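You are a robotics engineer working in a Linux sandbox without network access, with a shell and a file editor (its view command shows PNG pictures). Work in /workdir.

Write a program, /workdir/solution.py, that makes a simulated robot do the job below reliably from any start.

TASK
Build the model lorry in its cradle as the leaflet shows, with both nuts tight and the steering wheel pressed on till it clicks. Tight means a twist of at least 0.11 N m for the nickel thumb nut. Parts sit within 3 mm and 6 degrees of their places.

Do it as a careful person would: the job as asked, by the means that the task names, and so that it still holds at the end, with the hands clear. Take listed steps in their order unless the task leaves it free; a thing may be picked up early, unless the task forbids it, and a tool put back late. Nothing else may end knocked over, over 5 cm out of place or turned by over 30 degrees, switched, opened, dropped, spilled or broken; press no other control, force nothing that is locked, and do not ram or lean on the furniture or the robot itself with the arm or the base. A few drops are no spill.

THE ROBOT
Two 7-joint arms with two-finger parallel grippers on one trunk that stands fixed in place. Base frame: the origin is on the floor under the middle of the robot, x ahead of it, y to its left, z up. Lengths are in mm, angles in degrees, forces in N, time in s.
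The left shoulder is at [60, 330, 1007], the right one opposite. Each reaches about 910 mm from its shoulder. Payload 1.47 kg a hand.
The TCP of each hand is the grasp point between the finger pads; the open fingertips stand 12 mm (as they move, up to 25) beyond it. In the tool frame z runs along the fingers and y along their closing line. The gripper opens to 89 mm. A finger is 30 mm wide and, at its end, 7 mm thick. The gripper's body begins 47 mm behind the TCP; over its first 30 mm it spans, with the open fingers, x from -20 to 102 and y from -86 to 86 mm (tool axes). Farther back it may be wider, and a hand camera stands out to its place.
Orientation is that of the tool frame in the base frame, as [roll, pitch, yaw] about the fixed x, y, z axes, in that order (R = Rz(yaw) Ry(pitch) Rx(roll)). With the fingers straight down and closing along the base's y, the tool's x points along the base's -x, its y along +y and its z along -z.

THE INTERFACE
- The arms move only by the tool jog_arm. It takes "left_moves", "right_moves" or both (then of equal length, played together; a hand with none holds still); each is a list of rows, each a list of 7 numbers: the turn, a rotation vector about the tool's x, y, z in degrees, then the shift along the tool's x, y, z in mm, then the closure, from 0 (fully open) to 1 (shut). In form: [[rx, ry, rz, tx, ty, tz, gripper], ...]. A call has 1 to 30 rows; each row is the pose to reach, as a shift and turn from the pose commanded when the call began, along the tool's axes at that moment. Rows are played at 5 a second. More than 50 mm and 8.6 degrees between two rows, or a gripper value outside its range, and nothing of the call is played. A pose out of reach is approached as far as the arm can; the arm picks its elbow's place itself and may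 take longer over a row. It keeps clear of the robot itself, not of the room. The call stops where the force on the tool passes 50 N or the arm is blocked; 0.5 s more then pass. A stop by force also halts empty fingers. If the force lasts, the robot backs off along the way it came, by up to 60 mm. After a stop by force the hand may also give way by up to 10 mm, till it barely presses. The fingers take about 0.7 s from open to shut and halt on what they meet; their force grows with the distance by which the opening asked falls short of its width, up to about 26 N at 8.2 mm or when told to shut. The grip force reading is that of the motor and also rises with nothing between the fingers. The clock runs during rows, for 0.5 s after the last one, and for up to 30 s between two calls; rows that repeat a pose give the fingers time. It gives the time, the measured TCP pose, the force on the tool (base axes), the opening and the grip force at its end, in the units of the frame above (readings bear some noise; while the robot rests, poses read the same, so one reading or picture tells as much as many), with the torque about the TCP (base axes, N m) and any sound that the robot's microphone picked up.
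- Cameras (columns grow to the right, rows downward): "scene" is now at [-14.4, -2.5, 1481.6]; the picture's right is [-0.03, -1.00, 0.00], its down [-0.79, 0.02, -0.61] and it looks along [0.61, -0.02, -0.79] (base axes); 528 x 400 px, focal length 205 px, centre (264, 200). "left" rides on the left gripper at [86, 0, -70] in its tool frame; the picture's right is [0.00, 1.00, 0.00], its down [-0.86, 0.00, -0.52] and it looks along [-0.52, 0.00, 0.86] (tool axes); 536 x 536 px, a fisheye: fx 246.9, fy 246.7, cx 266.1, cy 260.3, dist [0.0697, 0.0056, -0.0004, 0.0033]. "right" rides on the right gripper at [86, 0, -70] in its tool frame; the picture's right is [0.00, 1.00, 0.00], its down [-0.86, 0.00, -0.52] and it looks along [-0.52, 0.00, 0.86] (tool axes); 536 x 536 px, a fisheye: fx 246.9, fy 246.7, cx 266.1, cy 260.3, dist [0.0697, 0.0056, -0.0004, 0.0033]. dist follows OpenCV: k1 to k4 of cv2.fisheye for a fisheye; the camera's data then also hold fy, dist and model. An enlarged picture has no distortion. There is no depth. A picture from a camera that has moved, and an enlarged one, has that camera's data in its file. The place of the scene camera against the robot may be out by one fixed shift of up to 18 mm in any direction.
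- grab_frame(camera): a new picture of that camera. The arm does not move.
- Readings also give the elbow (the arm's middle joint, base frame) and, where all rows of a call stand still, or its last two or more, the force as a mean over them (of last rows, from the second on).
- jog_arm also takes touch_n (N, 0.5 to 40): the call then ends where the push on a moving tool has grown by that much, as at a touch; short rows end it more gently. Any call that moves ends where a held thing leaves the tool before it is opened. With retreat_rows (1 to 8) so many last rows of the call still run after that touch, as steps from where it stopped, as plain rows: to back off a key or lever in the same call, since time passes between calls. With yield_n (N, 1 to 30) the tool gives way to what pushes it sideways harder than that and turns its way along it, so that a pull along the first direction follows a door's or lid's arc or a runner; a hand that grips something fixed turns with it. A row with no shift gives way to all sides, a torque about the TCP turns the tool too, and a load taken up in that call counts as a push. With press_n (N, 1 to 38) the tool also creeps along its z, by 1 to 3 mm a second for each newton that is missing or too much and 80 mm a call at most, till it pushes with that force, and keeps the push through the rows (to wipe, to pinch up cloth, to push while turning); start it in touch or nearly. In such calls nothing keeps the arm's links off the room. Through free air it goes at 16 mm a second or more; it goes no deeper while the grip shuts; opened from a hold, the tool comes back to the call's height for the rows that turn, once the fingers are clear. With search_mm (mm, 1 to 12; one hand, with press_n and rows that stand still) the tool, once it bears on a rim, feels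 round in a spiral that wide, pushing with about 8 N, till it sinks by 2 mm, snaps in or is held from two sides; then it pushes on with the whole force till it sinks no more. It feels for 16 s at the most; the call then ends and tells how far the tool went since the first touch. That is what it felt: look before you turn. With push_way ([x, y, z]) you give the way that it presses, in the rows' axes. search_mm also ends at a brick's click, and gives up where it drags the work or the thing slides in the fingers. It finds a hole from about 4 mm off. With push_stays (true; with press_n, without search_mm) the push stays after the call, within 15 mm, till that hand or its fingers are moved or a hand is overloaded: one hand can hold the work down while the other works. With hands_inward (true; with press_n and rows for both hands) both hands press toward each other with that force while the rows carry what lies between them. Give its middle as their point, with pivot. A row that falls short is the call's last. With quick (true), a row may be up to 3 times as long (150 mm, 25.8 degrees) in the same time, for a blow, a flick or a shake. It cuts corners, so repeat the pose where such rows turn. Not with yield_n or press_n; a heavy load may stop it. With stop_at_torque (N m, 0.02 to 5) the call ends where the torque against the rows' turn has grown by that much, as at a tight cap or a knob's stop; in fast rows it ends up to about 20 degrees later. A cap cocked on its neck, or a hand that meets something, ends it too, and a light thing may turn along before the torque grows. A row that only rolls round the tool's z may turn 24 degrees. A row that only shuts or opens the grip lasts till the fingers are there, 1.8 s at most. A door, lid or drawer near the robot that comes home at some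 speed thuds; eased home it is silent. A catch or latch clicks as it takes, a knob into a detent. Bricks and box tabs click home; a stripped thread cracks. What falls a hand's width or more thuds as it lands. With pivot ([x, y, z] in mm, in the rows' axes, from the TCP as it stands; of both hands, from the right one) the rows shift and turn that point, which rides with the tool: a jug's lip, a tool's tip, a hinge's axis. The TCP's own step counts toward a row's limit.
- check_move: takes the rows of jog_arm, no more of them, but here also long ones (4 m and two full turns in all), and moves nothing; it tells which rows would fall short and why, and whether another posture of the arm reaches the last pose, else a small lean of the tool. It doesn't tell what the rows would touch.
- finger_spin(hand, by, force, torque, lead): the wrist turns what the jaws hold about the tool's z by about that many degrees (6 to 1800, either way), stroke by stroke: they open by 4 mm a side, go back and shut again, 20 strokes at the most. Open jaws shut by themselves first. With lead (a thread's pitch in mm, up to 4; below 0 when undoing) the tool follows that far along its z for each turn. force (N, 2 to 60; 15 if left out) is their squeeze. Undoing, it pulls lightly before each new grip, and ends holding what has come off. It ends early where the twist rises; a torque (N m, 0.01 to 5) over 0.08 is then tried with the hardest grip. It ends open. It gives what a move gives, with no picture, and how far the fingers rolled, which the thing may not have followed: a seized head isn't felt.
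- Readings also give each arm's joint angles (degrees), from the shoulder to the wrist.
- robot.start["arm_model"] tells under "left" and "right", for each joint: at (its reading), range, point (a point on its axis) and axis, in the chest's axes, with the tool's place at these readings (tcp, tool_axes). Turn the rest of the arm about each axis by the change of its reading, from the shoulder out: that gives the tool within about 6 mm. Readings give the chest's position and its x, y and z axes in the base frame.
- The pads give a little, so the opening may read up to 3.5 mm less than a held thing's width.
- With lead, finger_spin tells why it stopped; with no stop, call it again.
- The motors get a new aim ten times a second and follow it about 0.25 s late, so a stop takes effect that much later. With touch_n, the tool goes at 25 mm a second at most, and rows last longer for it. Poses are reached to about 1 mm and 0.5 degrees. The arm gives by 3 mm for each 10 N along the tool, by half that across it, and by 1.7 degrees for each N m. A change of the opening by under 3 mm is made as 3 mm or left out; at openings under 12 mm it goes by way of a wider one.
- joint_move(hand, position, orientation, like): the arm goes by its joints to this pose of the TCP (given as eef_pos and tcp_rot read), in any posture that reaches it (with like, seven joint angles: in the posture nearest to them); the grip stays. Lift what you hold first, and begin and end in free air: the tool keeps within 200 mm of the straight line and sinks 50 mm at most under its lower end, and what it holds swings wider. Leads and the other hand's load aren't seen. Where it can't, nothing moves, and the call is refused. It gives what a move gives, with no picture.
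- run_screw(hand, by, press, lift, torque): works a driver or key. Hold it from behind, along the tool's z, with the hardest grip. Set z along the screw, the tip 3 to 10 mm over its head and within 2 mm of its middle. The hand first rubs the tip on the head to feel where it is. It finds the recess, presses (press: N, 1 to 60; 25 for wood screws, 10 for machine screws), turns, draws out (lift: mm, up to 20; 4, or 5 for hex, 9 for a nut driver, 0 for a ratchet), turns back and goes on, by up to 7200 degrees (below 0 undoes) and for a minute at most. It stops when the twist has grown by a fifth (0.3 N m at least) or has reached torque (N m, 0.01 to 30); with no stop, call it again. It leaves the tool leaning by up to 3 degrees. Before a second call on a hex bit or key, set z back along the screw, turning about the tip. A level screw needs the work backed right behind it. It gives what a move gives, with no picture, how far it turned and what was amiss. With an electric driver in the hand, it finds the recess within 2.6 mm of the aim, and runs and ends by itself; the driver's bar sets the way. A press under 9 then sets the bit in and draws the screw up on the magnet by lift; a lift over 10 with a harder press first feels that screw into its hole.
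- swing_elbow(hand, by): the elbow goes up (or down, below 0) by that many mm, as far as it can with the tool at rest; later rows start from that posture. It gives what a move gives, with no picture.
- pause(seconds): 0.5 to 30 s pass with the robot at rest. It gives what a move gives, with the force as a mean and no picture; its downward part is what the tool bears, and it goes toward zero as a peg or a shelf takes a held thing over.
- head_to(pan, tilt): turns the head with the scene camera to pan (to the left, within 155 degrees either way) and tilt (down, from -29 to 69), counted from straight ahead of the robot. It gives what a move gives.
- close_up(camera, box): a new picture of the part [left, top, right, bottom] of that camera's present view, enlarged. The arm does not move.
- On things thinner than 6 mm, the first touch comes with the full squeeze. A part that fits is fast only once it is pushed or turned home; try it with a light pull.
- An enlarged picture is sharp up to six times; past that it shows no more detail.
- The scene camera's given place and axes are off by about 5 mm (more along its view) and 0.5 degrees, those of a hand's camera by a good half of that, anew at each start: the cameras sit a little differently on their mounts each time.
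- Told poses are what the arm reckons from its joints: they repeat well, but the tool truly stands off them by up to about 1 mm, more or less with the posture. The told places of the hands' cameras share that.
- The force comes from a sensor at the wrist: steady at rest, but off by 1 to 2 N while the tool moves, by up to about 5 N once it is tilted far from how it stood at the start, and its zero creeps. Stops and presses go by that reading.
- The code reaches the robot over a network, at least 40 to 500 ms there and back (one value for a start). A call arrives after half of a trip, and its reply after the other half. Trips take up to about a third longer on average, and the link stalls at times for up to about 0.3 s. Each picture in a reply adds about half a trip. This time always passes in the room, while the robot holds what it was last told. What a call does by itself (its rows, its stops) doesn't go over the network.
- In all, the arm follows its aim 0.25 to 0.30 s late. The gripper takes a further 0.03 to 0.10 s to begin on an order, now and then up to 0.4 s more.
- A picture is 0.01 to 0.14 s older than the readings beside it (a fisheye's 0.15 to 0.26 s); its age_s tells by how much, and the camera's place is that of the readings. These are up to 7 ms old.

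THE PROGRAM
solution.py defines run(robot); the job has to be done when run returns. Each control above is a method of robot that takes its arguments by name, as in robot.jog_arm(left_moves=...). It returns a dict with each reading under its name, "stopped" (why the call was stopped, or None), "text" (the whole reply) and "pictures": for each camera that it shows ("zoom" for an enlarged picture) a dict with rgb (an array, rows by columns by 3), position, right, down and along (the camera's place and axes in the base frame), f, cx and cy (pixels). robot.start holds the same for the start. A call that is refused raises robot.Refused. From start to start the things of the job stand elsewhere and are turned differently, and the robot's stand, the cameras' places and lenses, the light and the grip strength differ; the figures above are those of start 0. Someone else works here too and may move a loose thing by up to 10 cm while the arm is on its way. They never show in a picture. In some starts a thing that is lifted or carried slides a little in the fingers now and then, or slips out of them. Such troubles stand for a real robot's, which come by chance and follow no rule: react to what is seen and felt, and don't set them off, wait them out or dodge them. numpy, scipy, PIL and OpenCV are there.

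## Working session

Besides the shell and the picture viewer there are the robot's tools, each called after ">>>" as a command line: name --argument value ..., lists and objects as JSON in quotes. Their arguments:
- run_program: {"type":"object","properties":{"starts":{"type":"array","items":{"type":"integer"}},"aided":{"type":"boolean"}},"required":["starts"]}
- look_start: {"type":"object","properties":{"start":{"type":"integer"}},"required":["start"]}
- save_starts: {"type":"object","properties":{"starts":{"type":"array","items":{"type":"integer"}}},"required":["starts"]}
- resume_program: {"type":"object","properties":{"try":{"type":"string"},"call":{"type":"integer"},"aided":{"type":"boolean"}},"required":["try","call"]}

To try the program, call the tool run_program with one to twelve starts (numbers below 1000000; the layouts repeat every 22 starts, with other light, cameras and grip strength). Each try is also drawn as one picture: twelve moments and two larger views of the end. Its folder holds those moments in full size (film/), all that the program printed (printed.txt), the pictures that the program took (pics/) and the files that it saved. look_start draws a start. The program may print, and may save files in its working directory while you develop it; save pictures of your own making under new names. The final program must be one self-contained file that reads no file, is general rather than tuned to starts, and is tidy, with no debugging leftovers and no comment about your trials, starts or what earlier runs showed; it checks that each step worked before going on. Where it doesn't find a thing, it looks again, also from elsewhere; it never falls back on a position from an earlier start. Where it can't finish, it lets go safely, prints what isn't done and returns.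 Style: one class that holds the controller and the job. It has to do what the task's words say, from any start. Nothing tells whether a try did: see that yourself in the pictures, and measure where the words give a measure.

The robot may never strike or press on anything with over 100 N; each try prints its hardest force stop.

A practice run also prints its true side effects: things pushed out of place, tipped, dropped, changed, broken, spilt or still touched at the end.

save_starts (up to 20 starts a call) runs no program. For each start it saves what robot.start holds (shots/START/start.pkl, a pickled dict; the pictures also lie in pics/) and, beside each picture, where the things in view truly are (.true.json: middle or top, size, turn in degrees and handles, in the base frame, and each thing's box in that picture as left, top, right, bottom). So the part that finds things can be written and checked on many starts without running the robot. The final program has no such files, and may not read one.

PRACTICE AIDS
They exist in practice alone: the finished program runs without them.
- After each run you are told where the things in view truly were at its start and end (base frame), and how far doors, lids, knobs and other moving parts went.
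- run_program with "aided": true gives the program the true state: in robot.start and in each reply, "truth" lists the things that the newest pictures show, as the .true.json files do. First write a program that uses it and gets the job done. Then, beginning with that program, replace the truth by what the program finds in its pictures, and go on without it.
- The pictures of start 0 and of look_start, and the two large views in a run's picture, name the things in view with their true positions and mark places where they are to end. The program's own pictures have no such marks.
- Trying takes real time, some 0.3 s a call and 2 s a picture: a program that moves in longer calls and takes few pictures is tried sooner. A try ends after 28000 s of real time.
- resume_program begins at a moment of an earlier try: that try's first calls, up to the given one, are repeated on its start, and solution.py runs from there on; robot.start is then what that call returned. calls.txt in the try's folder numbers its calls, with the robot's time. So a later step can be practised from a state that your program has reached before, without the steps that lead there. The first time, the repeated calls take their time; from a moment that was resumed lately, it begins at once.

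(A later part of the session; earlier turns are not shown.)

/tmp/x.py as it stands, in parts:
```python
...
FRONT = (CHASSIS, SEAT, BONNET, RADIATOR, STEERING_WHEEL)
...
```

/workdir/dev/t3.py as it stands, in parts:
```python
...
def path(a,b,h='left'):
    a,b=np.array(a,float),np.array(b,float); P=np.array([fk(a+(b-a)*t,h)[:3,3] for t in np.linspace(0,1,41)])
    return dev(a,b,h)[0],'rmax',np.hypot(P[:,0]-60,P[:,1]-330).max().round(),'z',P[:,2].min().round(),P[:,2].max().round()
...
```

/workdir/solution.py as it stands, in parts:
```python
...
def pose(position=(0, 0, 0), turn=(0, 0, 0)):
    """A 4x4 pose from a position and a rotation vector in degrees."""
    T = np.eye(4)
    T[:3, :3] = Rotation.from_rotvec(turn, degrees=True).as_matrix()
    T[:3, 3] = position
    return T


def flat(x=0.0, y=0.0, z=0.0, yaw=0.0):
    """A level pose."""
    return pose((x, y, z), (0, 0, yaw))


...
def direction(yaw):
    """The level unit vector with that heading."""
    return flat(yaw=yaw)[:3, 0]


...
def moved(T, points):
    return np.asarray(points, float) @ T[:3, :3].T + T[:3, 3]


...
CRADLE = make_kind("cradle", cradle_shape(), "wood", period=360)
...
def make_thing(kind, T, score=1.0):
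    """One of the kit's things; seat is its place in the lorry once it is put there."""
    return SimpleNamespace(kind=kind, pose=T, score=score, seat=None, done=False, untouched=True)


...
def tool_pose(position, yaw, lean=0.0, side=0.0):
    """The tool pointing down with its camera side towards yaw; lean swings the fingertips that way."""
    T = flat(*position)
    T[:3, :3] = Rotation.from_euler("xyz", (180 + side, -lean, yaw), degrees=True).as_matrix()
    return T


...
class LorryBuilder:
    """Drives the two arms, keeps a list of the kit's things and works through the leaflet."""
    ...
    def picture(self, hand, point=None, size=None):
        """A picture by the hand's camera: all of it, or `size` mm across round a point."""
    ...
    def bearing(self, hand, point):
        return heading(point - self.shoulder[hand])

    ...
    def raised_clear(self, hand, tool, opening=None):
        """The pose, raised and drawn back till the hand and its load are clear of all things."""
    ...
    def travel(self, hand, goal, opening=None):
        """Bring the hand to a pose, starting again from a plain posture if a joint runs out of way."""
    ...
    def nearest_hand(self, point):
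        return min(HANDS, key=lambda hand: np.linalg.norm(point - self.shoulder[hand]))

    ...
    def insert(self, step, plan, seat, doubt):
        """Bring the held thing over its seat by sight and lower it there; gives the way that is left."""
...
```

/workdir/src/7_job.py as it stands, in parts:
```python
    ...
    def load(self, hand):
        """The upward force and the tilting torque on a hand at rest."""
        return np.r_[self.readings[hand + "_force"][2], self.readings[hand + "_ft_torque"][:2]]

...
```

```bash
cd /workdir; cat > /tmp/v3.py <<'E'
import numpy as np
D={
7055:"433,63,769,-90 433,-74,769,90 433,-31,769,90 434,-5,789,-90 434,90,802,90 434,65,800,90 434,14,798,-90 434,26,808,90 435,27,838,-90 434,-53,798,90 408,-54,809,-90 460,-54,809,90 435,-1,809,180 434,-105,809,0 434,33,812,-16 434,-27,800,13",
8000:"433,-286,769,-90 433,-380,769,90 433,-423,769,-90 434,-353,789,-90 434,-258,802,90 434,-283,800,91 434,-334,798,-90 433,-324,808,90 432,-323,838,-90 434,-401,798,90 460,-401,809,-90 408,-401,809,-90 433,-349,809,0 434,-453,809,0 433,-315,812,-10 434,-375,800,55",
8001:"432,62,769,-90 432,-75,769,89 432,-32,769,90 432,-6,789,-91 433,88,802,-90 432,64,800,89 432,13,798,-91 431,24,808,89 432,24,838,-91 431,-54,798,90 405,-55,809,-90 457,-54,809,90 431,-2,809,180 431,-106,809,0 432,32,812,-61 431,-80,800,-61",
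8002:"545,138,769,135 611,71,769,135 641,40,769,-45 594,90,789,-45 527,157,802,-46 545,139,800,134 581,103,798,-45 572,111,808,135 572,111,838,-45 628,56,798,-45 610,37,809,-46 646,74,809,-45 591,93,809,45 665,19,809,44 567,117,812,61 609,74,800,-169",
8003:"611,-70,769,135 641,-101,769,135 544,-4,769,135 593,-52,789,-46 527,16,802,134 544,-2,800,134 579,-38,798,-46 571,-30,808,135 572,-30,838,135 627,-86,798,135 644,-68,809,-45 608,-106,809,-45 664,-123,809,45 589,-50,809,-135 566,-25,812,146 645,-105,800,170",
8004:"432,-373,769,-90 433,-236,769,90 433,-330,769,-90 433,-304,789,-91 434,-209,802,-91 434,-235,800,90 433,-285,798,-91 433,-274,808,-90 433,-274,838,90 432,-352,798,90 406,-351,809,-90 458,-352,809,90 433,-300,809,180 431,-404,809,-180 433,-266,812,-19 432,-378,800,-142",
8005:"611,71,769,-45 544,137,769,-45 641,40,769,-45 592,89,789,-45 525,156,802,135 543,138,800,-45 579,102,798,-45 572,110,808,135 571,110,838,-45 626,54,798,-44 644,73,809,-44 608,35,809,-44 589,91,809,-134 664,18,809,-134 565,115,812,136 645,36,800,-111",
8006:"533,62,769,-90 533,-32,769,-90 533,-75,769,90 533,-6,789,-90 534,90,802,90 534,65,800,90 533,13,798,-91 534,24,808,90 534,24,838,-91 533,-54,798,-89 507,-54,809,-90 559,-54,809,-89 533,-2,809,-179 533,-106,809,-179 533,32,812,37 533,-80,800,-71",
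8007:"610,72,769,-45 544,139,769,135 640,41,769,-45 592,91,789,-45 525,159,802,-45 543,141,800,-45 579,105,798,-45 571,113,808,135 572,114,838,135 626,57,798,135 607,39,809,-45 644,76,809,-45 588,94,809,45 663,21,809,45 565,118,811,-111 644,39,800,150",
8008:"610,-69,769,-45 544,-3,769,135 640,-100,769,-45 592,-50,789,-45 526,17,802,-45 544,-1,800,135 579,-37,798,-44 572,-29,808,-45 572,-29,838,-45 626,-84,798,-44 645,-66,809,-44 608,-103,809,-44 664,-121,809,46 589,-48,809,-134 566,-23,812,-18 645,-103,800,65",
8009:"610,71,769,-45 544,138,769,-45 640,40,769,-45 592,90,789,-46 526,159,802,133 544,141,800,134 579,104,798,-46 571,111,808,-47 571,111,838,-47 625,55,798,-46 606,37,809,-46 644,73,809,-46 590,93,809,-136 661,18,809,44 566,117,812,-39 607,74,800,174",
8010:"433,-374,769,-90 433,-237,769,90 433,-331,769,-90 433,-305,789,-90 434,-210,802,89 434,-235,800,-91 433,-286,798,-91 434,-274,808,89 434,-274,838,-91 433,-353,798,-90 459,-353,809,-90 407,-353,809,-90 433,-405,809,180 433,-301,809,180 433,-267,812,115 433,-379,800,-44"}
W=[(68,0),(-26,0),(-69,0)]
N=[('wheels',W,769)]*3+[('chassis',[(0,0)],789),('radiator',[(95,0)],802),('bonnet',[(70,0)],800),('seat',[(19,0)],798),('cab',[(29.9,0)],808),('roof',[(29.9,0)],838),('bed',[(-48,0)],798)]+[('side',[(-48,26.2),(-48,-26.2)],809)]*2+[('end',[(4.15,0),(-100.15,0)],809)]*2+[('steering',[(38,0)],811.5),('nut',[(-74,0),(-22,0)],800)]
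def check(s,t):
    P=np.array([[float(x) for x in p.split(',')] for p in t.split()])
    yaw=90 if abs((P[3,3]+45)%90-45)<20 else 135      # the cradle's FRONT points to +y, or to (-x,+y)
    a=np.radians(yaw); R=np.array([[np.cos(a),np.sin(a)],[-np.sin(a),np.cos(a)]])
    c=P[:3,:2].mean(0)-R[0]*np.mean([68,-26,-69])     # the cradle's middle, from the wheel sets in their chocks
    r=[(min(np.linalg.norm(R@(p[:2]-c)-q) for q in pl),abs(p[2]-z),0 if n in('steering','nut') else abs((p[3]-yaw+45)%90-45),n) for p,(n,pl,z) in zip(P,N)]
    ways=[abs((P[i,3]-yaw)%360-180)<10 for i in (3,6)]
    print(s,'worst aside %.1f (%s)'%(max(r)[0],max(r)[3]),'z %.1f'%max(x[1] for x in r),'turn %.0f'%max(x[2] for x in r),'chassis/seat face front',all(ways))
if __name__=='__main__':
    for s,t in D.items(): check(s,t)
E
python3 /tmp/v3.py; python3 -c "
from PIL import Image
print(Image.open('/workdir/runs/082_start7055/film.png').size)"
```

```text
7055 worst aside 2.9 (roof) z 0.5 turn 0 chassis/seat face front True
8000 worst aside 1.6 (side) z 0.5 turn 1 chassis/seat face front True
8001 worst aside 1.4 (radiator) z 0.5 turn 1 chassis/seat face front True
8002 worst aside 2.0 (side) z 0.5 turn 1 chassis/seat face front True
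8003 worst aside 2.0 (radiator) z 0.5 turn 1 chassis/seat face front True
8004 worst aside 1.7 (end) z 0.5 turn 1 chassis/seat face front True
8005 worst aside 1.6 (side) z 0.5 turn 1 chassis/seat face front True
8006 worst aside 1.4 (bonnet) z 0.5 turn 1 chassis/seat face front True
8007 worst aside 2.9 (roof) z 0.5 turn 0 chassis/seat face front True
8008 worst aside 1.9 (bonnet) z 0.5 turn 1 chassis/seat face front True
8009 worst aside 2.9 (radiator) z 0.5 turn 2 chassis/seat face front True
8010 worst aside 1.5 (roof) z 0.5 turn 1 chassis/seat face front True
(1280, 1000)
```

View /workdir/runs/082_start7055/film.png

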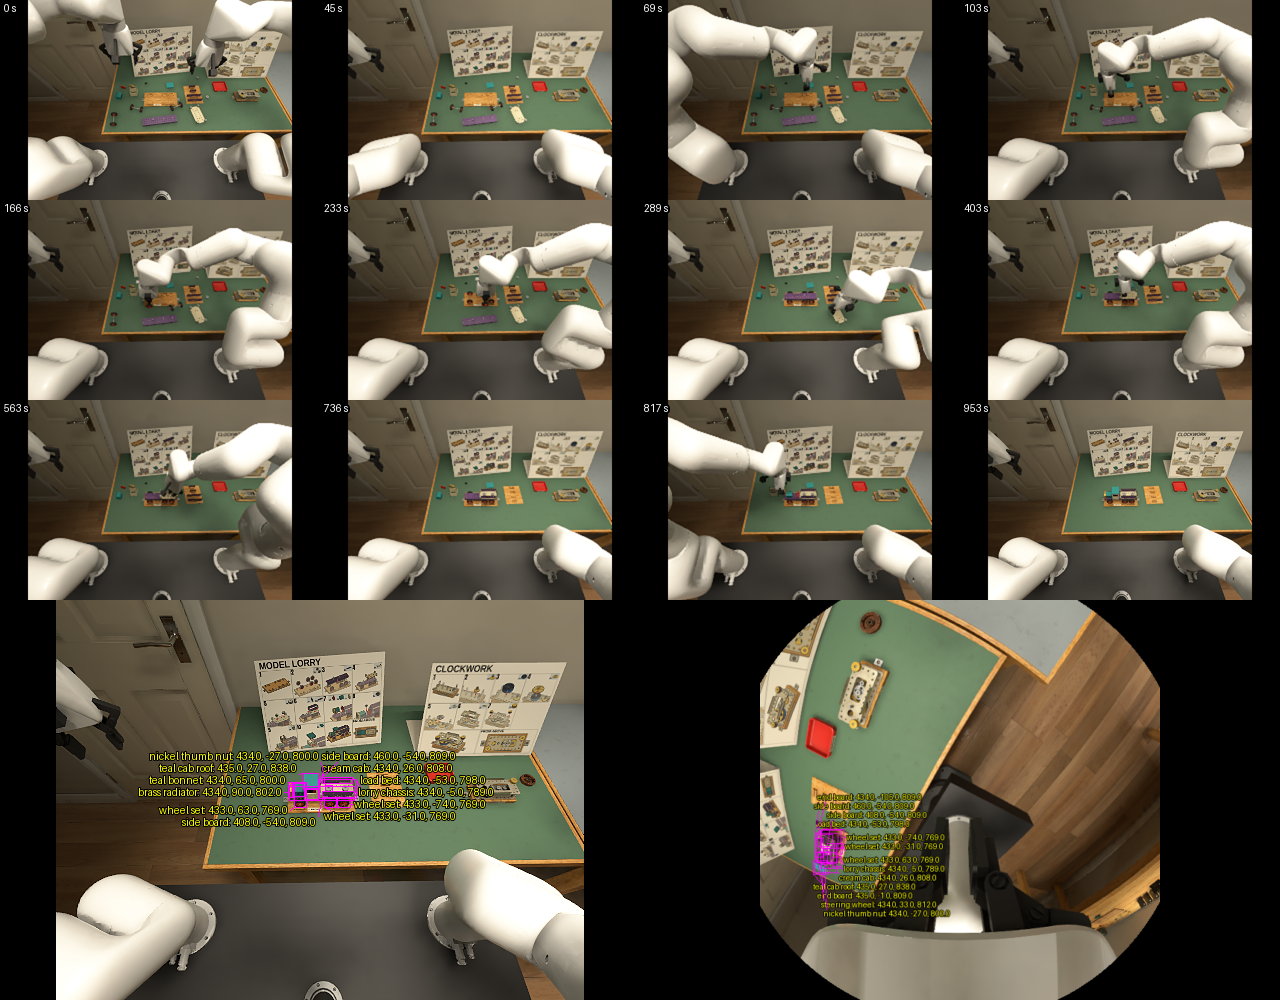

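```bash
cd /workdir; f=$(ls shots/*/pics/*scene*.true.json | head -1); echo $f; python3 -c "
import json,sys
d=json.load(open('$f'))
print(type(d))
for t in (d if isinstance(d,list) else d.get('things',d))[:6]: print(t)
print([t['name'] for t in (d if isinstance(d,list) else d.get('things',d))])
"; cat dev/wrap.sh; tail -3 runs/082_start7055/calls.txt;  tail -1 runs/082_start8007/calls.txt;  tail -1 runs/082_start8009/calls.txt
```

```text
shots/0/pics/000_scene.true.json
<class 'dict'>
{'name': 'wheel set', 'centre': [429.0, 122.0, 759.0], 'size': [38.0, 74.0, 38.0], 'yaw': 57.0, 'tilt': 0, 'foot_top_z': [740.0, 778.0], 'box': [219, 210, 236, 228]}
{'name': 'wheel set', 'centre': [366.0, 59.0, 759.0], 'size': [38.0, 74.0, 38.0], 'yaw': 141.0, 'tilt': 0, 'foot_top_z': [740.0, 778.0], 'box': [232, 224, 252, 241]}
{'name': 'wheel set', 'centre': [553.0, 76.0, 759.0], 'size': [38.0, 74.0, 38.0], 'yaw': -100.0, 'tilt': 0, 'foot_top_z': [740.0, 778.0], 'box': [234, 187, 245, 204]}
{'name': 'lorry chassis', 'centre': [489.0, -164.0, 767.0], 'size': [202.0, 44.0, 54.0], 'yaw': -44.0, 'tilt': 0, 'foot_top_z': [740.0, 794.0], 'box': [275, 191, 312, 225]}
{'name': 'brass radiator', 'centre': [451.0, 38.0, 757.0], 'size': [10.0, 36.0, 35.0], 'yaw': -124.0, 'tilt': 0, 'foot_top_z': [740.0, 775.0], 'box': [244, 210, 251, 220]}
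{'name': 'teal bonnet', 'centre': [666.0, 65.0, 755.0], 'size': [38.0, 32.0, 31.0], 'yaw': 174.0, 'tilt': 0, 'foot_top_z': [740.0, 771.0], 'box': [239, 173, 247, 183]}
['wheel set', 'wheel set', 'wheel set', 'lorry chassis', 'brass radiator', 'teal bonnet', 'red seat', 'cream cab', 'teal cab roof', 'load bed', 'side board', 'side board', 'end board', 'end board', 'steering wheel', 'nickel thumb nut']
#!/bin/bash
# usage: [DROP=p] wrap.sh [RUN CALL]
if [ -n "$1" ]; then A=",'$1',$2"; fi
printf "import sys; sys.path.insert(0,'/workdir/dev')\nimport harness\ndef run(robot): harness.main(robot$A,drop=${DROP:-0})\n" > /workdir/solution.py
551 947.6 s jog_arm
552 948.6 s jog_arm
553 953.0 s jog_arm
621 1131.6 s jog_arm
573 1105.2 s jog_arm
```

```bash
cd /workdir; grep -n "    def " src/7_job.py; awk '/def put_on|def place|def seat_/,0' src/7_job.py | head -5
```

```text
4:    def plan(self, thing, goals, start=None, roughly=False):
31:    def failures_at(self, tools):
35:    def best_hold(self, hand, holds, ends, clouds, limit):
59:    def free_spots(self, thing, near):
73:    def plan_removal(self, thing, ways, spots):
82:    def onward_cost(self, thing, start, routes):
90:    def plan_stopover(self, thing, routes):
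119:    def plan_clearing(self, thing):
129:    def plan_drag(self, thing):
135:        def merit(shift):
159:    def screens(self, near, *without):
164:    def portrait(self, hand, thing):
168:    def refit(self, thing, view):
188:    def look_in_hand(self, hand, view=None, doubt=False):
196:        def fit(reaches, play):
220:    def guides_of(self, step):
223:    def seat_pose(self, step, seat):
226:    def goals_of(self, step):
229:    def look_at_lorry(self, step, views):
247:    def fit_on_seat(self, thing, goal, views):
263:    def seen_on_seat(self, step, thing, seat, hand, height=0.0):
286:    def settle(self, step, thing, seat):
291:    def inspect(self, steps):
305:    def approach(self, plan):
332:    def pick(self, plan):
364:    def load(self, hand):
368:    def descend(self, hand, height, unloaded):
385:    def lower(self, hand, goal):
403:    def release(self, hand, clear, wider=0):
416:    def set_down(self, hand, place, height=18):
428:    def put_aside(self, hand):
440:    def insert(self, step, plan, seat, doubt):
444:        def aim(height):
447:        def look():
474:    def fit_in(self, step, plan, seat):
483:    def place(self, step, plan, seat):
495:    def holder_steps(self, board):
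507:    def stand_in_holder(self, board):
521:    def press_on(self, step, wheel):
527:        def aim(height):
549:    def roll(self, hand, angle, opening, step=22.0, sink=0, **options):
556:    def screw_down(self, step, nut):
560:        def aim(height, yaw):
563:        def stroke(angle, height, **options):
598:    def retrieve(self, step, seats):
606:    def drag_out(self, thing):
621:    def carry_out(self, plan, thing):
628:    def in_the_way(self, thing):
632:    def advance(self):
664:    def recover(self):
679:    def undone(self, step):
683:    def attempt(self, action, *arguments):
692:    def persist(self, action, finished, tries):
702:    def build(self):
710:    def withdraw(self):
719:    def run(self):
    def seat_pose(self, step, seat):
        return self.guides_of(step)[0].pose @ seat

    def goals_of(self, step):
        return [self.seat_pose(step, seat) for seat in step.seats]
```

```bash
cd /workdir; sed -n 218,495p src/7_job.py
```

```text
        return seen or edge_on

    def guides_of(self, step):
        return [thing for kind in step.guides for thing in self.of_kind(kind) if thing.done or kind in (CRADLE, HOLDER)]

    def seat_pose(self, step, seat):
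        return self.guides_of(step)[0].pose @ seat

    def goals_of(self, step):
        return [self.seat_pose(step, seat) for seat in step.seats]

    def look_at_lorry(self, step, views):
        """Correct the pose of the step's guides, and with them that of all that is built."""
        guides = self.guides_of(step)
        if step.kind is ROOF and self.held is None:  # once it is on, the roof hides the cab
            guides += self.of_kind(BED, BONNET, RADIATOR)
        frame = guides[0].pose
        shape = merged([(thing.kind.shape, inverse(frame) @ thing.pose) for thing in guides])
        screens, rise = self.screens(frame, *guides), float(guides[0].kind is not HOLDER)
        T, _ = search(shape, frame, views, (3, 3, rise, 0, 0, 2), screens)
        T, _ = refine(shape, T, views, (1.5, 1.5, rise, 0, 0, 1), screens, 0.2)
        T, score = refine(shape, T, views, (1, 1, rise / 2, 0.1, 0.1, 0.5), screens, 0.12)
        SHOW('lorry', views[-1], [(shape, T)], score, (T - frame)[:3, 3], turn_of(T @ inverse(frame)), screens=screens)
        if score > 0.25:
            shift = flat(*T[:3, 3], yaw_of(T)) @ inverse(frame)
            for thing in self.things:
                if thing is guides[0] or (thing.seat is not None and guides[0].kind is not HOLDER):
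                    thing.pose = shift @ thing.pose

    def fit_on_seat(self, thing, goal, views):
        """Fit a thing at or a little over a goal, a board also beside it or leaning; gives its pose and the score."""
        shape, screens, fits = thing.kind.shape, self.screens(goal, thing), []
        guesses, board = [goal, thing.pose, flat(z=3) @ goal, flat(z=6) @ goal], thing.kind in BOARDS
        if board:
            guesses += [*(goal @ flat(y=side) for side in (-4, 4)), *goal @ turns(AHEAD, (-15, 15), 28)]
        for guess in guesses:
            T, _ = refine(shape, guess, views, (1.5, 1.5, 1.5, 1.5, 1.5, 1.5), screens, 0.3)
            T, score = refine(shape, T, views, (1, 1, 1, 1, 1, 1), screens, 0.15)
            if board:  # seen edge-on, any board fits well, but that tells little
                score *= np.sqrt(extent_of(shape, T, views) / extent_of(shape, goal, views))
            fits.append((T, score))
        T, score = best_fit(fits[:1] + [(T, score - 0.03) for T, score in fits[1:]])
        SHOW('placed ' + thing.kind.name, views[-1], [(shape, T)], [f[1] for f in fits], screens=screens)
        return T, score

    def seen_on_seat(self, step, thing, seat, hand, height=0.0):
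        """Look whether a thing is that high over its seat; None if it is not seen.

        A board is looked at from two places, and anything in doubt from three.
        """
        kind, start, wide, close = thing.kind, self.tool(hand), [], []
        aside = (thing.pose if kind in BOARDS else start)[:3, 1] * (1, 1, 0)
        off_plane = aside @ (start @ CAMERA_MOUNT - thing.pose)[:3, 3]
        for side in np.array([0, 55, -75]) * np.copysign(1, off_plane):
            if side:
                self.travel(hand, self.raised_clear(hand, flat(*side * aside) @ start @ flat(-20)))
            wide.append(self.picture(hand, moved(thing.pose, kind.middle), 150))
            close.append(self.portrait(hand, thing) if kind.size < 35 else wide[-1])
            self.look_at_lorry(step, wide)
            goal = flat(z=height) @ self.seat_pose(step, seat)
            T, score = self.fit_on_seat(thing, goal, close)
            if score > SURE * kind.clarity and sits(kind, T, goal) and (side or kind not in BOARDS):
                break
        if score < SEEN * kind.clarity:
            return None
        thing.pose = T
        return bool(sits(kind, T, goal))

    def settle(self, step, thing, seat):
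        """Note that a thing is on its seat, and done unless it has to be fastened."""
        thing.pose = flat(*thing.pose[:2, 3], self.seat_pose(step, seat)[2, 3], yaw_of(thing.pose))
        thing.seat, thing.done = seat, not step.rest

    def inspect(self, steps):
        """Look whether the things of the steps that are not fastened still sit on their seats."""
        for step in steps:
            for thing in self.of_kind(step.kind):
                if thing.done and not step.rest:
                    hand, middle = self.nearest_hand(thing.pose[:3, 3]), moved(thing.pose, thing.kind.middle)
                    self.travel(hand, self.raised_clear(hand, tool_pose(middle + 75 * UP, self.bearing(hand, middle))))
                    if not self.seen_on_seat(step, thing, thing.seat, hand):
                        self.forget(thing)
                        raise Setback("the %s has been knocked off its seat" % thing.kind.name)
                    self.settle(step, thing, thing.seat)

    # ------------------------------------------------------------ picking and placing

    def approach(self, plan):
        """Look at the plan's thing from close by; gives the plan for the thing as it is seen there."""
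        thing = plan.thing
        for _ in range(3):
            hand, aim = plan.hand, plan.source @ plan.grip
            post, opening = flat(*45 * way_out(aim)) @ aim, min(max(plan.width + 24, 50), FULL_OPENING)
            if plan.width < 3:
                aside = np.sign(aim[:3, 1] @ (self.shoulder[hand] - aim[:3, 3]))
                post, opening = flat(z=25) @ aim @ flat(-20, 60 * aside), opening_for(plan.width)
            while moved(inverse(post @ CAMERA_MOUNT) @ thing.pose, thing.kind.shape.corners)[:, 2].min() < 55:
                post = post @ flat(z=-10)
            self.failed_holds.append(aim)  # it stays listed if the arm does not get there, or the thing is not seen
            self.travel(hand, self.raised_clear(hand, post, opening), opening)
            if not self.refit(thing, self.portrait(hand, thing)):
                if self.in_holder(thing) and thing.untouched:
                    self.forget(thing, *filter(self.in_holder, self.things), *self.of_kind(HOLDER))
                else:
                    self.forget(thing)
                raise Setback("the %s is not where it was" % thing.kind.name)
            self.failed_holds.pop()
            plan = self.plan(thing, plan.goals, roughly=plan.roughly)
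            if plan is None:
                raise Setback("no hold suits the " + thing.kind.name)
            if plan.hand == hand and np.less(gap_between(aim, plan.source @ plan.grip), (25, 25)).all():
                break
        return plan

    def pick(self, plan):
        """Take the plan's thing; gives the plan as it was carried out."""
        if plan.hand == self.busy_hand and abs(self.winding(plan.hand)) > 100:
            self.unwind(plan.hand)
        plan = self.approach(plan)
        thing, hand, aim = plan.thing, plan.hand, plan.source @ plan.grip
        lowest, way = lowest_of(aim, hand_boxes(plan.width, plan.width)), way_out(aim)
        lift = min(moved(thing.pose, thing.kind.shape.corners)[:, 2].max() + 8 - lowest, 45)
        opening = min(opening_for(plan.width) + np.clip(plan.room - 3, 0, 6), FULL_OPENING)
        self.keep_wrist_up(hand, aim)
        self.travel(hand, flat(*lift * way) @ aim, opening)
        thing.untouched, self.likely_poses = False, [thing.pose, *plan.goals]
        arrived = self.follow(hand, [flat(*6 * way) @ aim], touch_n=3)
        if arrived and plan.shallow:
            self.follow(hand, [flat(z=-4) @ aim], step=1, touch_n=1.5)
        elif arrived:
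            self.follow(hand, [aim], step=3, touch_n=3)
        short = (self.tool(hand) - aim)[:3, 3]
        arrived = radius_of(short) < 3 and short[2] < (1.2 if plan.shallow else 3)
        if arrived:
            self.set_jaws(hand, max(plan.width - 10, 0))
        if not arrived or not max(plan.width - 4, 0.7) < self.width(hand) < plan.width + 2.5:
            self.set_jaws(hand, opening)
            self.follow(hand, [flat(*lift * way) @ aim])
            self.failed_holds.append(aim)
            self.forget(thing)
            raise Setback("the fingers %s the %s" % ("missed" if arrived else "met something beside", thing.kind.name))
        shift = (inverse(self.tool(hand)) @ plan.source - inverse(plan.grip))[:3, 3]
        LOG('grasp', shift, turn_of(inverse(self.tool(hand)) @ plan.source @ plan.grip), self.width(hand))
        thing.grip, thing.width, self.held = plan.grip @ flat(-shift[0], 0, -shift[2]), self.width(hand), thing
        return plan

    def load(self, hand):
        """The upward force and the tilting torque on a hand at rest."""
        return np.r_[self.readings[hand + "_force"][2], self.readings[hand + "_ft_torque"][:2]]

    def descend(self, hand, height, unloaded):
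        """Go straight down to a height, easing past light catches; gives the way that is left and the push there."""
        push = 0
        for turn in range(24):
            tool = self.tool(hand)
            if tool[2, 3] < height + 0.6:
                break
            if turn % 4 == 0:
                self.follow(hand, [flat(z=height - tool[2, 3]) @ tool], step=1, touch_n=2)
                continue
            self.play(hand, [flat(z=-1) @ tool] * 3)
            push, *torque = self.load(hand) - unloaded
            LOG('step', round(self.tool(hand)[2, 3] - height, 1), round(push, 1), np.round(torque, 2))
            if push > 3 or np.linalg.norm(torque) > 0.13:
                break
        return self.tool(hand)[2, 3] - height, push

    def lower(self, hand, goal):
        """Feel the way down to a pose, trying a step to each side where it catches; gives the way that is left."""
        unloaded, offset = self.load(hand), (goal - self.tool(hand))[:2, 3]
        sides = sorted(itertools.product(range(-2, 3), repeat=2), key=lambda side: np.linalg.norm(side - offset))
        here, tried, least = (0, 0), [], np.inf
        for _ in range(16):
            left, push = self.descend(hand, goal[2, 3], unloaded)
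            if left < least - 0.7:
                least, tried = left, []
            tried.append(here)
            untried = [side for side in sides[:4 if least < 2 else 7] if side not in tried]
            if left < 0.9 or not untried:
                break
            self.play(hand, [flat(*np.subtract(untried[0], here), 1 + max(push, 0) / 2.5) @ self.tool(hand)] * 2)
            here = untried[0]
            LOG('side', here, round(left, 1))
        return left

    def release(self, hand, clear, wider=0):
        """Open the jaws a little, or as much wider as there is room for, and draw the hand up."""
        thing, tool, opening = self.held, self.tool(hand), opening_for(self.width(hand))
        thing.pose, self.held = tool @ inverse(thing.grip), None
        floor = min(self.level + 1, lowest_of(tool, hand_boxes(opening, opening))) - 0.3
        for extra in range(wider, 0, -6):
            boxes = hand_boxes(opening, opening + extra)
            if lowest_of(tool, boxes) > floor and clearance(tool, boxes, self.surroundings(thing)) > 3:
                opening += extra
                break
        self.set_jaws(hand, opening)
        self.follow(hand, [flat(*clear * way_out(tool)) @ self.tool(hand)])

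    def set_down(self, hand, place, height=18):
        """Put the held thing on the table by touch, from a height; unless it stands upright, it must be found anew."""
        thing = self.held
        self.travel(hand, flat(z=height) @ place @ thing.grip)
        self.keep_wrist_up(hand, place @ thing.grip)
        self.descend(hand, (place @ thing.grip)[2, 3] - 14, self.load(hand))
        self.release(hand, 35, 24)
        if tilt_of(thing.pose[:3, 2]) < 3 and abs(thing.pose[2, 3] - self.level) < 3 and thing.kind not in BOARDS:
            thing.pose = flat(*thing.pose[:2, 3], self.level, yaw_of(thing.pose))
        else:
            self.forget(thing)

    def put_aside(self, hand):
        """Put the held thing down on a free spot, tilted as it is."""
        thing, tool = self.held, self.tool(hand)
        tools = []
        for spot in self.free_spots(thing, tool[:3, 3]):
            swung = flat(yaw=self.bearing(hand, spot) - self.bearing(hand, tool[:3, 3])) @ tool
            place = swung @ inverse(thing.grip)
            lowest = min(moved(place, thing.kind.shape.corners)[:, 2].min(), lowest_of(swung, self.bulk(hand, 0)[:-1]))
            tools.append(flat(*spot - np.r_[moved(place, thing.kind.middle)[:2], lowest]) @ swung)
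        tool = min(tools, key=lambda tool: strain_of(self.shoulder[hand], tool) > 9)
        self.set_down(hand, self.within_reach(hand, tool) @ inverse(thing.grip), 18 + thing.kind.size / 4)

    def insert(self, step, plan, seat, doubt):
        """Bring the held thing over its seat by sight and lower it there; gives the way that is left."""
        hand, thing = plan.hand, self.held

        def aim(height):
            return flat(z=height) @ self.seat_pose(step, seat) @ plan.turn @ thing.grip

        def look():
            middle = moved(self.seat_pose(step, seat), thing.kind.middle) + step.entry / 2 * UP
            views.append(self.picture(hand, middle, 160))
            if not self.look_in_hand(hand, views[-1], doubt=doubt):
                raise Setback("the %s is not seen in the fingers" % thing.kind.name)
            views[-1].screens.append((thing.kind.shape, thing.pose))
            self.look_at_lorry(step, views)
            LOG('error', (aim(0) - views[-1].tool)[:2, 3], turn_of(aim(0) @ inverse(views[-1].tool)))

        views = []
        back = -45 * direction(yaw_of(aim(0)))
        self.travel(hand, self.raised_clear(hand, flat(*back) @ aim(step.entry + 5)))
        look()
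        self.travel(hand, aim(step.entry + 5))
        for _ in range(3):
            look()
            self.follow(hand, [aim(step.entry + 3)])
            if np.less(gap_between(aim(step.entry + 4), views[-1].tool), (3.5, 2)).all():
                break
        if abs(aim(0) - self.tool(hand))[:2, 3].max() > 0.6:
            self.follow(hand, [aim(step.entry + 3)])
        LOG('hover', (aim(0) - self.tool(hand))[:2, 3], turn_of(aim(0) @ inverse(self.tool(hand))))
        CHECK(locals())
        left = self.lower(hand, aim(step.rest + 0.3))
        LOG('down', round(left, 1), (self.tool(hand) - aim(0))[:3, 3])
        return left

    def fit_in(self, step, plan, seat):
        """Get the held thing onto its seat, or at least well into what guides it there."""
        for attempt in range(3):
            left = self.insert(step, plan, seat, attempt > 0)
            if left < 2 or (attempt == 2 and left < np.clip(step.entry - 4, 4, 7)):
                return
            self.follow(plan.hand, [flat(z=step.entry + 5) @ self.tool(plan.hand)])
        raise Setback("the %s does not go onto its seat" % plan.thing.kind.name)

    def place(self, step, plan, seat):
        """Put the held thing on its seat, let go and look whether it sits."""
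        hand, thing = plan.hand, self.held
        self.fit_in(step, plan, seat)
        self.release(hand, step.entry + 15)
        seen = self.seen_on_seat(step, thing, seat, hand, step.rest)
        if seen is None:
            self.forget(thing)
        if not seen:
            raise Setback("the %s is not home" % thing.kind.name)
        self.settle(step, thing, seat)

    def holder_steps(self, board):
```

```bash
cd /workdir; sed -n 26,145p src/5_class.py; sed -n 630,720p src/7_job.py
```

```text
class LorryBuilder:
    """Drives the two arms, keeps a list of the kit's things and works through the leaflet."""

    def __init__(self, robot):
        self.robot = robot
        self.readings = dict(robot.start)
        self.arm = robot.start["arm_model"]
        self.shoulder = {hand: np.add(robot.start["chest position"], self.arm[hand]["point"][0]) for hand in HANDS}
        self.lens = {hand: view_of(robot.start["pictures"][hand]) for hand in HANDS}
        self.offset = {hand: np.zeros(3) for hand in HANDS}  # from the told TCP to the one that the camera's data give
        self.mount = {hand: CAMERA_MOUNT for hand in HANDS}  # where the camera's data have it on the hand
        self.mount_error = {hand: np.eye(4) for hand in HANDS}  # from there to where it really is
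        self.opening = {hand: FULL_OPENING for hand in HANDS}
        self.busy_hand = None  # the one hand that is over the work; the other one is parked
        self.held = None
        self.cradle = None
        self.things = []
        self.others = np.zeros((0, 3))  # points round whatever else stands on the table
        self.free_top = np.zeros((0, 3))
        self.last_seen = None  # where a thing went missing
        self.likely_poses = []  # where it may have come to rest
        self.failed_holds = []
        self.weak_finds = []
        self.searches = 0
        self.vain_searches = 0  # in a row

    # ------------------------------------------------------------ talking to the robot

    def call(self, name, **arguments):
        try:
            reply = getattr(self.robot, name)(**arguments)
        except self.robot.Refused as refusal:
            raise Setback("%s was refused (%s)" % (name, refusal))
        self.readings.update({"heard": "", **reply})
        return reply

    def tool(self, hand):
        T = flat(*self.readings[hand + "_eef_pos"] + self.offset[hand])
        T[:3, :3] = Rotation.from_euler("xyz", self.readings[hand + "_tcp_rot"], degrees=True).as_matrix()
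        return T

    def width(self, hand):
        return self.readings[hand + "_gripper_width"]

    def joints(self, hand):
        return self.readings[hand + "_joint angles"]

    def link_at(self, hand, angles):
        """How the robot's model of its arm carries the link behind the joints whose angles are given."""
        arm = self.arm[hand]
        T = flat(*self.readings["chest position"])
        for angle, at, point, axis in zip(angles, arm["at"], np.array(arm["point"]), np.array(arm["axis"])):
            T = T @ pose(point, (angle - at) * axis) @ flat(*-point)
        return T

    def tool_at(self, hand, angles):
        T = self.link_at(hand, angles) @ flat(*self.arm[hand]["tcp"])
        T[:3, :3] = T[:3, :3] @ np.transpose(self.arm[hand]["tool_axes"])
        return T

    def move_joints(self, hand, angles):
        """Go by the joints to these angles; tells whether the robot found a way there."""
        T = self.tool_at(hand, angles)
        try:
            self.call("joint_move", hand=hand, position=T[:3, 3].tolist(), like=[float(angle) for angle in angles],
                      orientation=Rotation.from_matrix(T[:3, :3]).as_euler("xyz", degrees=True).tolist())
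        except Setback:
            return False
        self.mind_grip(hand)
        return True

    def take_posture(self, hand, angles):
        """Bring the joints to these angles, if need be by way of postures in between that keep the tool high."""
        for _ in range(6):
            if self.move_joints(hand, angles):
                return
            lowest = min(self.tool(hand)[2, 3], self.level + 200)
            nearer = self.joints(hand) + np.outer((0.5, 0.25, 0.12), np.subtract(angles, self.joints(hand)))
            if not any(self.move_joints(hand, part) for part in nearer if self.tool_at(hand, part)[2, 3] > lowest):
                break
        raise Setback("the %s arm finds no way to a plain posture" % hand)

    def play(self, hand, poses, opening=None, **options):
        """Go through the poses, in the arm's steps of 1 mm and half a degree; tells whether it got to the last."""
        if opening is not None:
            self.opening[hand] = opening
        closure = float(np.clip(1 - self.opening[hand] / FULL_OPENING, 0, 1))
        for first in range(0, len(poses), 30):
            now = self.tool(hand)
            steps = [(np.round(2 * turn_of(T @ inverse(now))) / 2, np.round(T[:3, 3] - now[:3, 3]))
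                     for T in poses[first:first + 30]]
            rows = [[*np.ravel(step @ now[:3, :3]).tolist(), closure] for step in steps]
            reply = self.call("jog_arm", **{hand + "_moves": rows}, **options)
            self.mind_grip(hand)
            if reply["stopped"] or any("out of reach" in key for key in reply):
                return False
        return True

    def mind_grip(self, hand):
        """If the held thing has left its place in the fingers, open them so that they take nothing along."""
        if self.held is None:
            return
        if self.width(hand) > max(self.held.width - 4, 0.5) and "left the tool" not in (self.readings["stopped"] or ""):
            return
        thing, self.held = self.held, None
        thing.pose = self.tool(hand) @ inverse(thing.grip)
        self.set_jaws(hand, opening_for(thing.width + 2))
        self.forget(thing)
        raise Setback("the %s slipped out of the fingers" % thing.kind.name)

    def follow(self, hand, stations, opening=None, step=45.0, **options):
        """Go from station to station in straight lines."""
        stations = [self.tool(hand), *stations]
        poses = [T for start, end in zip(stations, stations[1:]) for T in between(start, end, step)]
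        return self.play(hand, poses + poses[-1:], opening, **options)

    def set_jaws(self, hand, opening):
        self.play(hand, [self.tool(hand)] * 2, opening)

        return thing.seat is None and not thing.untouched and overlap(thing, self.cradle) > 0.3

    def advance(self):
        """Do the next thing that the leaflet needs."""
        step = next(step for step in LEAFLET if self.undone(step))
        kind = step.kind
        if self.held is not None:
            return self.put_aside(self.busy_hand)
        for thing in self.things:
            if thing.seat is not None and not thing.done:
                return (self.screw_down if kind is NUT else self.press_on)(step, thing)
            if thing.kind is not kind and self.in_the_way(thing):
                spots = self.free_spots(thing, thing.pose[:3, 3])
                return self.carry_out(self.plan_removal(thing, thing.pose[None], spots), thing)
        loose = [thing for thing in self.of_kind(kind) if thing.seat is None]
        seats = [seat for seat in step.seats if not any(seat is thing.seat for thing in self.things)]
        goals = [self.seat_pose(step, seat) for seat in seats]
        if kind in BOARDS and not loose and self.missing(HOLDER) and self.searches % 3 < 2:
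            return self.look_for(HOLDER)
        if self.missing(kind) and (self.last_seen is not None or not loose):
            return self.retrieve(step, seats)
        loose = [thing for thing in loose if self.in_the_way(thing)] or sorted(loose, key=lambda thing: thing.untouched)
        plans = list(filter(None, (self.plan(thing, goals) for thing in loose)))
        if plans:
            plan = self.pick(min(plans, key=lambda plan: (not plan.thing.untouched, plan.cost)))
            return self.place(step, plan, seats[plan.goal])
        if kind in BOARDS and self.missing(HOLDER):
            return self.look_for(HOLDER)
        if not any(map(self.stand_in_holder, loose)):
            plans = (self.plan_stopover(thing, [goals, *map(self.goals_of, self.holder_steps(thing))])
                     for thing in loose)
            self.carry_out(next(filter(None, plans), None) or self.plan_clearing(loose[0]), loose[0])
        return None

    def recover(self):
        """After a setback: put down what is still held, and get the hand up."""
        hand = self.busy_hand
        if hand is None:
            return
        for _ in range(3):
            try:
                self.follow(hand, [self.within_reach(hand, flat(z=30) @ self.tool(hand))])
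                if self.held is not None:
                    self.put_aside(hand)
                return
            except TROUBLES as trouble:
                print("Setback: %s." % trouble)
                LOG('SETBACK', trouble)

    def undone(self, step):
        """How many of a step's things are still to be fitted."""
        return len(step.seats) - sum(thing.done for thing in self.of_kind(step.kind))

    def attempt(self, action, *arguments):
        """Do something; after a setback, recover."""
        try:
            action(*arguments)
        except TROUBLES as trouble:
            print("Setback: %s." % trouble)
            LOG('SETBACK', trouble)
            self.recover()

    def persist(self, action, finished, tries):
        """Attempt an action again and again till it is finished."""
        for _ in range(tries):
            if finished() or self.vain_searches > 5:
                break
            CHECK()
            self.attempt(action)
        if not finished():
            raise Setback("too many setbacks")

    def build(self):
        self.persist(self.survey, lambda: len(self.free_top), 3)
        for kind in LOOSE:  # a thing that is not listed might be knocked over
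            for _ in range(self.missing(kind)):
                self.attempt(self.look_for, kind)
        for number, step in enumerate(LEAFLET, 1):
            self.persist(self.advance, lambda: not any(map(self.undone, LEAFLET[:number])), 8 * len(step.seats) + 16)

    def withdraw(self):
        """Let go of what is held, and take the hands away."""
        try:
            self.recover()
            if self.busy_hand is not None:
                self.park(self.busy_hand)
        except TROUBLES as trouble:
            print("The hands could not be cleared: %s." % trouble)

    def run(self):
        try:
```

```bash
cd /workdir; cat > dev/measure.py <<'E'
import sys,glob,pickle,types,numpy as np
sys.path.insert(0,'/workdir/dev')
import harness
def lorry(J,frame):
    out=[];pose={J.CRADLE.name:frame}
    for st in J.LEAFLET:
        for seat in st.seats:
            T=pose[st.guides[0].name]@seat; pose[st.kind.name]=T
            t=J.make_thing(st.kind,T); t.seat=seat; t.done=True; out.append(t)
    return out
def main(robot):
    J=harness.load(); J.LOG=J.SHOW=J.KEEP=J.CHECK=lambda *a,**k:None
    r=robot.grab_frame(camera='scene'); truth=r['truth']
    st=dict(robot.pause(seconds=0.5)); st['pictures']={h:robot.grab_frame(camera=h)['pictures'][h] for h in J.HANDS}
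    st.setdefault('arm_model',pickle.load(open(sorted(glob.glob('/workdir/shots/*/start.pkl'))[0],'rb'))['arm_model'])
    class R:
        start=st; Refused=robot.Refused
        def __getattr__(s,n): return getattr(robot,n)
    b=J.LorryBuilder(R())
    c=[t for t in truth if 'chassis' in t['name']][0]
    frame=J.flat(*c['centre'][:2],740,round(c['yaw']/45)*45+180)
    b.cradle=J.make_thing(J.CRADLE,frame); b.things=[b.cradle]+lorry(J,frame)
    middle=J.moved(frame,(0,0,30)); hand=b.nearest_hand(middle); bearing=b.bearing(hand,middle); views=[]
    for roll,height,back in ((-125,130,60),(-80,130,50),(-40,150,20),(0,130,70),(40,130,70),(85,130,50),(125,150,20)):
        yaw=bearing+roll
        b.travel(hand,b.raised_clear(hand,J.tool_pose(middle+height*J.UP-back*J.direction(yaw),yaw)))
        views.append(b.picture(hand,middle,260))
    pickle.dump((views,frame,truth),open('measure.pkl','wb'))
E
printf "import sys; sys.path.insert(0,'/workdir/dev')\nimport measure\ndef run(robot): measure.main(robot)\n" > solution.py
```

```text
(no output)
```

>>> resume_program --try "082_start8009" --call 573 --aided true

```text
start 8009: the program ran to its end; ended at 1156 s after 31 calls; force stops 0; side effects: none; picture: runs/083_start8009/film.png
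truly, at the start (base frame, mm): wheel set middle [319.0, 221.0, 759.0], turned -47.0 degrees; wheel set middle [335.0, 139.0, 759.0], turned -34.0 degrees; wheel set middle [405.0, 61.0, 759.0], turned -55.0 degrees; lorry chassis middle [562.0, -24.0, 767.0], turned -50.0 degrees; brass radiator middle [417.0, 144.0, 757.0], turned -136.0 degrees; teal bonnet middle [560.0, 374.0, 755.0], turned -154.0 degrees; red seat middle [408.0, 219.0, 753.0], turned 164.0 degrees; cream cab middle [454.0, 309.0, 769.0], turned 21.0 degrees; teal cab roof middle [611.0, 248.0, 747.0], turned -80.0 degrees; load bed middle [668.0, -194.0, 753.0], turned 12.0 degrees; side board middle [747.0, -129.0, 758.0], turned -41.0 degrees; side board middle [771.0, -102.0, 758.0], turned -41.0 degrees; end board middle [794.0, -75.0, 758.0], turned -41.0 degrees; end board middle [818.0, -48.0, 758.0], turned -41.0 degrees; steering wheel middle [443.0, 190.0, 744.0], turned -53.0 degrees; nickel thumb nut middle [526.0, 232.0, 745.0], turned -142.0 degrees
truly, at the end (base frame, mm): wheel set middle [610.0, 71.0, 769.0], turned -45.0 degrees; wheel set middle [544.0, 138.0, 769.0], turned -45.0 degrees; wheel set middle [640.0, 40.0, 769.0], turned -45.0 degrees; lorry chassis middle [592.0, 90.0, 789.0], turned -46.0 degrees; brass radiator middle [526.0, 159.0, 802.0], turned 133.0 degrees; teal bonnet middle [544.0, 141.0, 800.0], turned 134.0 degrees; red seat middle [579.0, 104.0, 798.0], turned -46.0 degrees; cream cab middle [571.0, 111.0, 808.0], turned -47.0 degrees; teal cab roof middle [571.0, 111.0, 838.0], turned -47.0 degrees; load bed middle [625.0, 55.0, 798.0], turned -46.0 degrees; side board middle [606.0, 37.0, 809.0], turned -46.0 degrees; side board middle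 [644.0, 73.0, 809.0], turned -46.0 degrees; end board middle [590.0, 93.0, 809.0], turned -136.0 degrees; end board middle [661.0, 18.0, 809.0], turned 44.0 degrees; steering wheel middle [566.0, 117.0, 812.0], turned -39.0 degrees; nickel thumb nut middle [607.0, 74.0, 800.0], turned 174.0 degrees
```

>>> resume_program --try "082_start7055" --call 553 --aided true

```text
start 7055: the program ran to its end; ended at 985 s after 25 calls; force stops 0; side effects: none; picture: runs/084_start7055/film.png
truly, at the start (base frame, mm): wheel set middle [360.0, 145.0, 759.0], turned -16.0 degrees; wheel set middle [291.0, 273.0, 759.0], turned 95.0 degrees; wheel set middle [370.0, -102.0, 759.0], turned 22.0 degrees; lorry chassis middle [280.0, 3.0, 767.0], turned -83.0 degrees; brass radiator middle [528.0, 190.0, 757.0], turned -17.0 degrees; teal bonnet middle [456.0, 267.0, 755.0], turned 176.0 degrees; red seat middle [531.0, 251.0, 753.0], turned 162.0 degrees; cream cab middle [479.0, 171.0, 769.0], turned -174.0 degrees; teal cab roof middle [544.0, -72.0, 747.0], turned 5.0 degrees; load bed middle [318.0, -227.0, 753.0], turned 15.0 degrees; side board middle [416.0, -225.0, 758.0], turned -88.0 degrees; side board middle [452.0, -224.0, 758.0], turned -88.0 degrees; end board middle [488.0, -222.0, 758.0], turned -88.0 degrees; end board middle [524.0, -221.0, 758.0], turned -88.0 degrees; steering wheel middle [566.0, 96.0, 744.0], turned -61.0 degrees; nickel thumb nut middle [614.0, -277.0, 745.0], turned 58.0 degrees
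truly, at the end (base frame, mm): wheel set middle [433.0, 63.0, 769.0], turned -90.0 degrees; wheel set middle [433.0, -74.0, 769.0], turned 90.0 degrees; wheel set middle [433.0, -31.0, 769.0], turned 90.0 degrees; lorry chassis middle [434.0, -5.0, 789.0], turned -90.0 degrees; brass radiator middle [434.0, 90.0, 802.0], turned 90.0 degrees; teal bonnet middle [434.0, 65.0, 800.0], turned 90.0 degrees; red seat middle [434.0, 14.0, 798.0], turned -90.0 degrees; cream cab middle [434.0, 26.0, 808.0], turned 90.0 degrees; teal cab roof middle [435.0, 27.0, 838.0], turned -90.0 degrees; load bed middle [434.0, -53.0, 798.0], turned 90.0 degrees; side board middle [408.0, -54.0, 809.0], turned -90.0 degrees; side board middle [460.0, -54.0, 809.0], turned 90.0 degrees; end board middle [435.0, -1.0, 809.0], turned 180.0 degrees; end board middle [434.0, -105.0, 809.0], turned 0.0 degrees; steering wheel middle [434.0, 33.0, 812.0], turned -16.0 degrees; nickel thumb nut middle [434.0, -27.0, 800.0], turned 13.0 degrees
```

>>> resume_program --try "082_start8007" --call 621 --aided true

```text
start 8007: the program ran to its end; ended at 1182 s after 31 calls; force stops 0; side effects: none; picture: runs/085_start8007/film.png
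truly, at the start (base frame, mm): wheel set middle [467.0, 309.0, 759.0], turned -32.0 degrees; wheel set middle [396.0, 222.0, 759.0], turned -25.0 degrees; wheel set middle [419.0, 84.0, 759.0], turned -161.0 degrees; lorry chassis middle [520.0, -50.0, 767.0], turned 132.0 degrees; brass radiator middle [470.0, 382.0, 757.0], turned -54.0 degrees; teal bonnet middle [442.0, 162.0, 755.0], turned -137.0 degrees; red seat middle [594.0, -16.0, 753.0], turned 21.0 degrees; cream cab middle [287.0, 192.0, 769.0], turned -114.0 degrees; teal cab roof middle [535.0, 262.0, 747.0], turned -70.0 degrees; load bed middle [739.0, -204.0, 753.0], turned 142.0 degrees; side board middle [754.0, -63.0, 758.0], turned -25.0 degrees; side board middle [769.0, -30.0, 758.0], turned -25.0 degrees; end board middle [784.0, 2.0, 758.0], turned -25.0 degrees; end board middle [799.0, 35.0, 758.0], turned -25.0 degrees; steering wheel middle [634.0, 209.0, 744.0], turned -141.0 degrees; nickel thumb nut middle [694.0, 178.0, 745.0], turned -29.0 degrees
truly, at the end (base frame, mm): wheel set middle [610.0, 72.0, 769.0], turned -45.0 degrees; wheel set middle [544.0, 139.0, 769.0], turned 135.0 degrees; wheel set middle [640.0, 41.0, 769.0], turned -45.0 degrees; lorry chassis middle [592.0, 91.0, 789.0], turned -45.0 degrees; brass radiator middle [525.0, 159.0, 802.0], turned -45.0 degrees; teal bonnet middle [543.0, 141.0, 800.0], turned -45.0 degrees; red seat middle [579.0, 105.0, 798.0], turned -45.0 degrees; cream cab middle [571.0, 113.0, 808.0], turned 135.0 degrees; teal cab roof middle [572.0, 114.0, 838.0], turned 135.0 degrees; load bed middle [626.0, 57.0, 798.0], turned 135.0 degrees; side board middle [607.0, 39.0, 809.0], turned -45.0 degrees; side board middle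 [644.0, 76.0, 809.0], turned -45.0 degrees; end board middle [588.0, 94.0, 809.0], turned 45.0 degrees; end board middle [663.0, 21.0, 809.0], turned 45.0 degrees; steering wheel middle [565.0, 118.0, 811.0], turned -111.0 degrees; nickel thumb nut middle [644.0, 39.0, 800.0], turned 150.0 degrees
```

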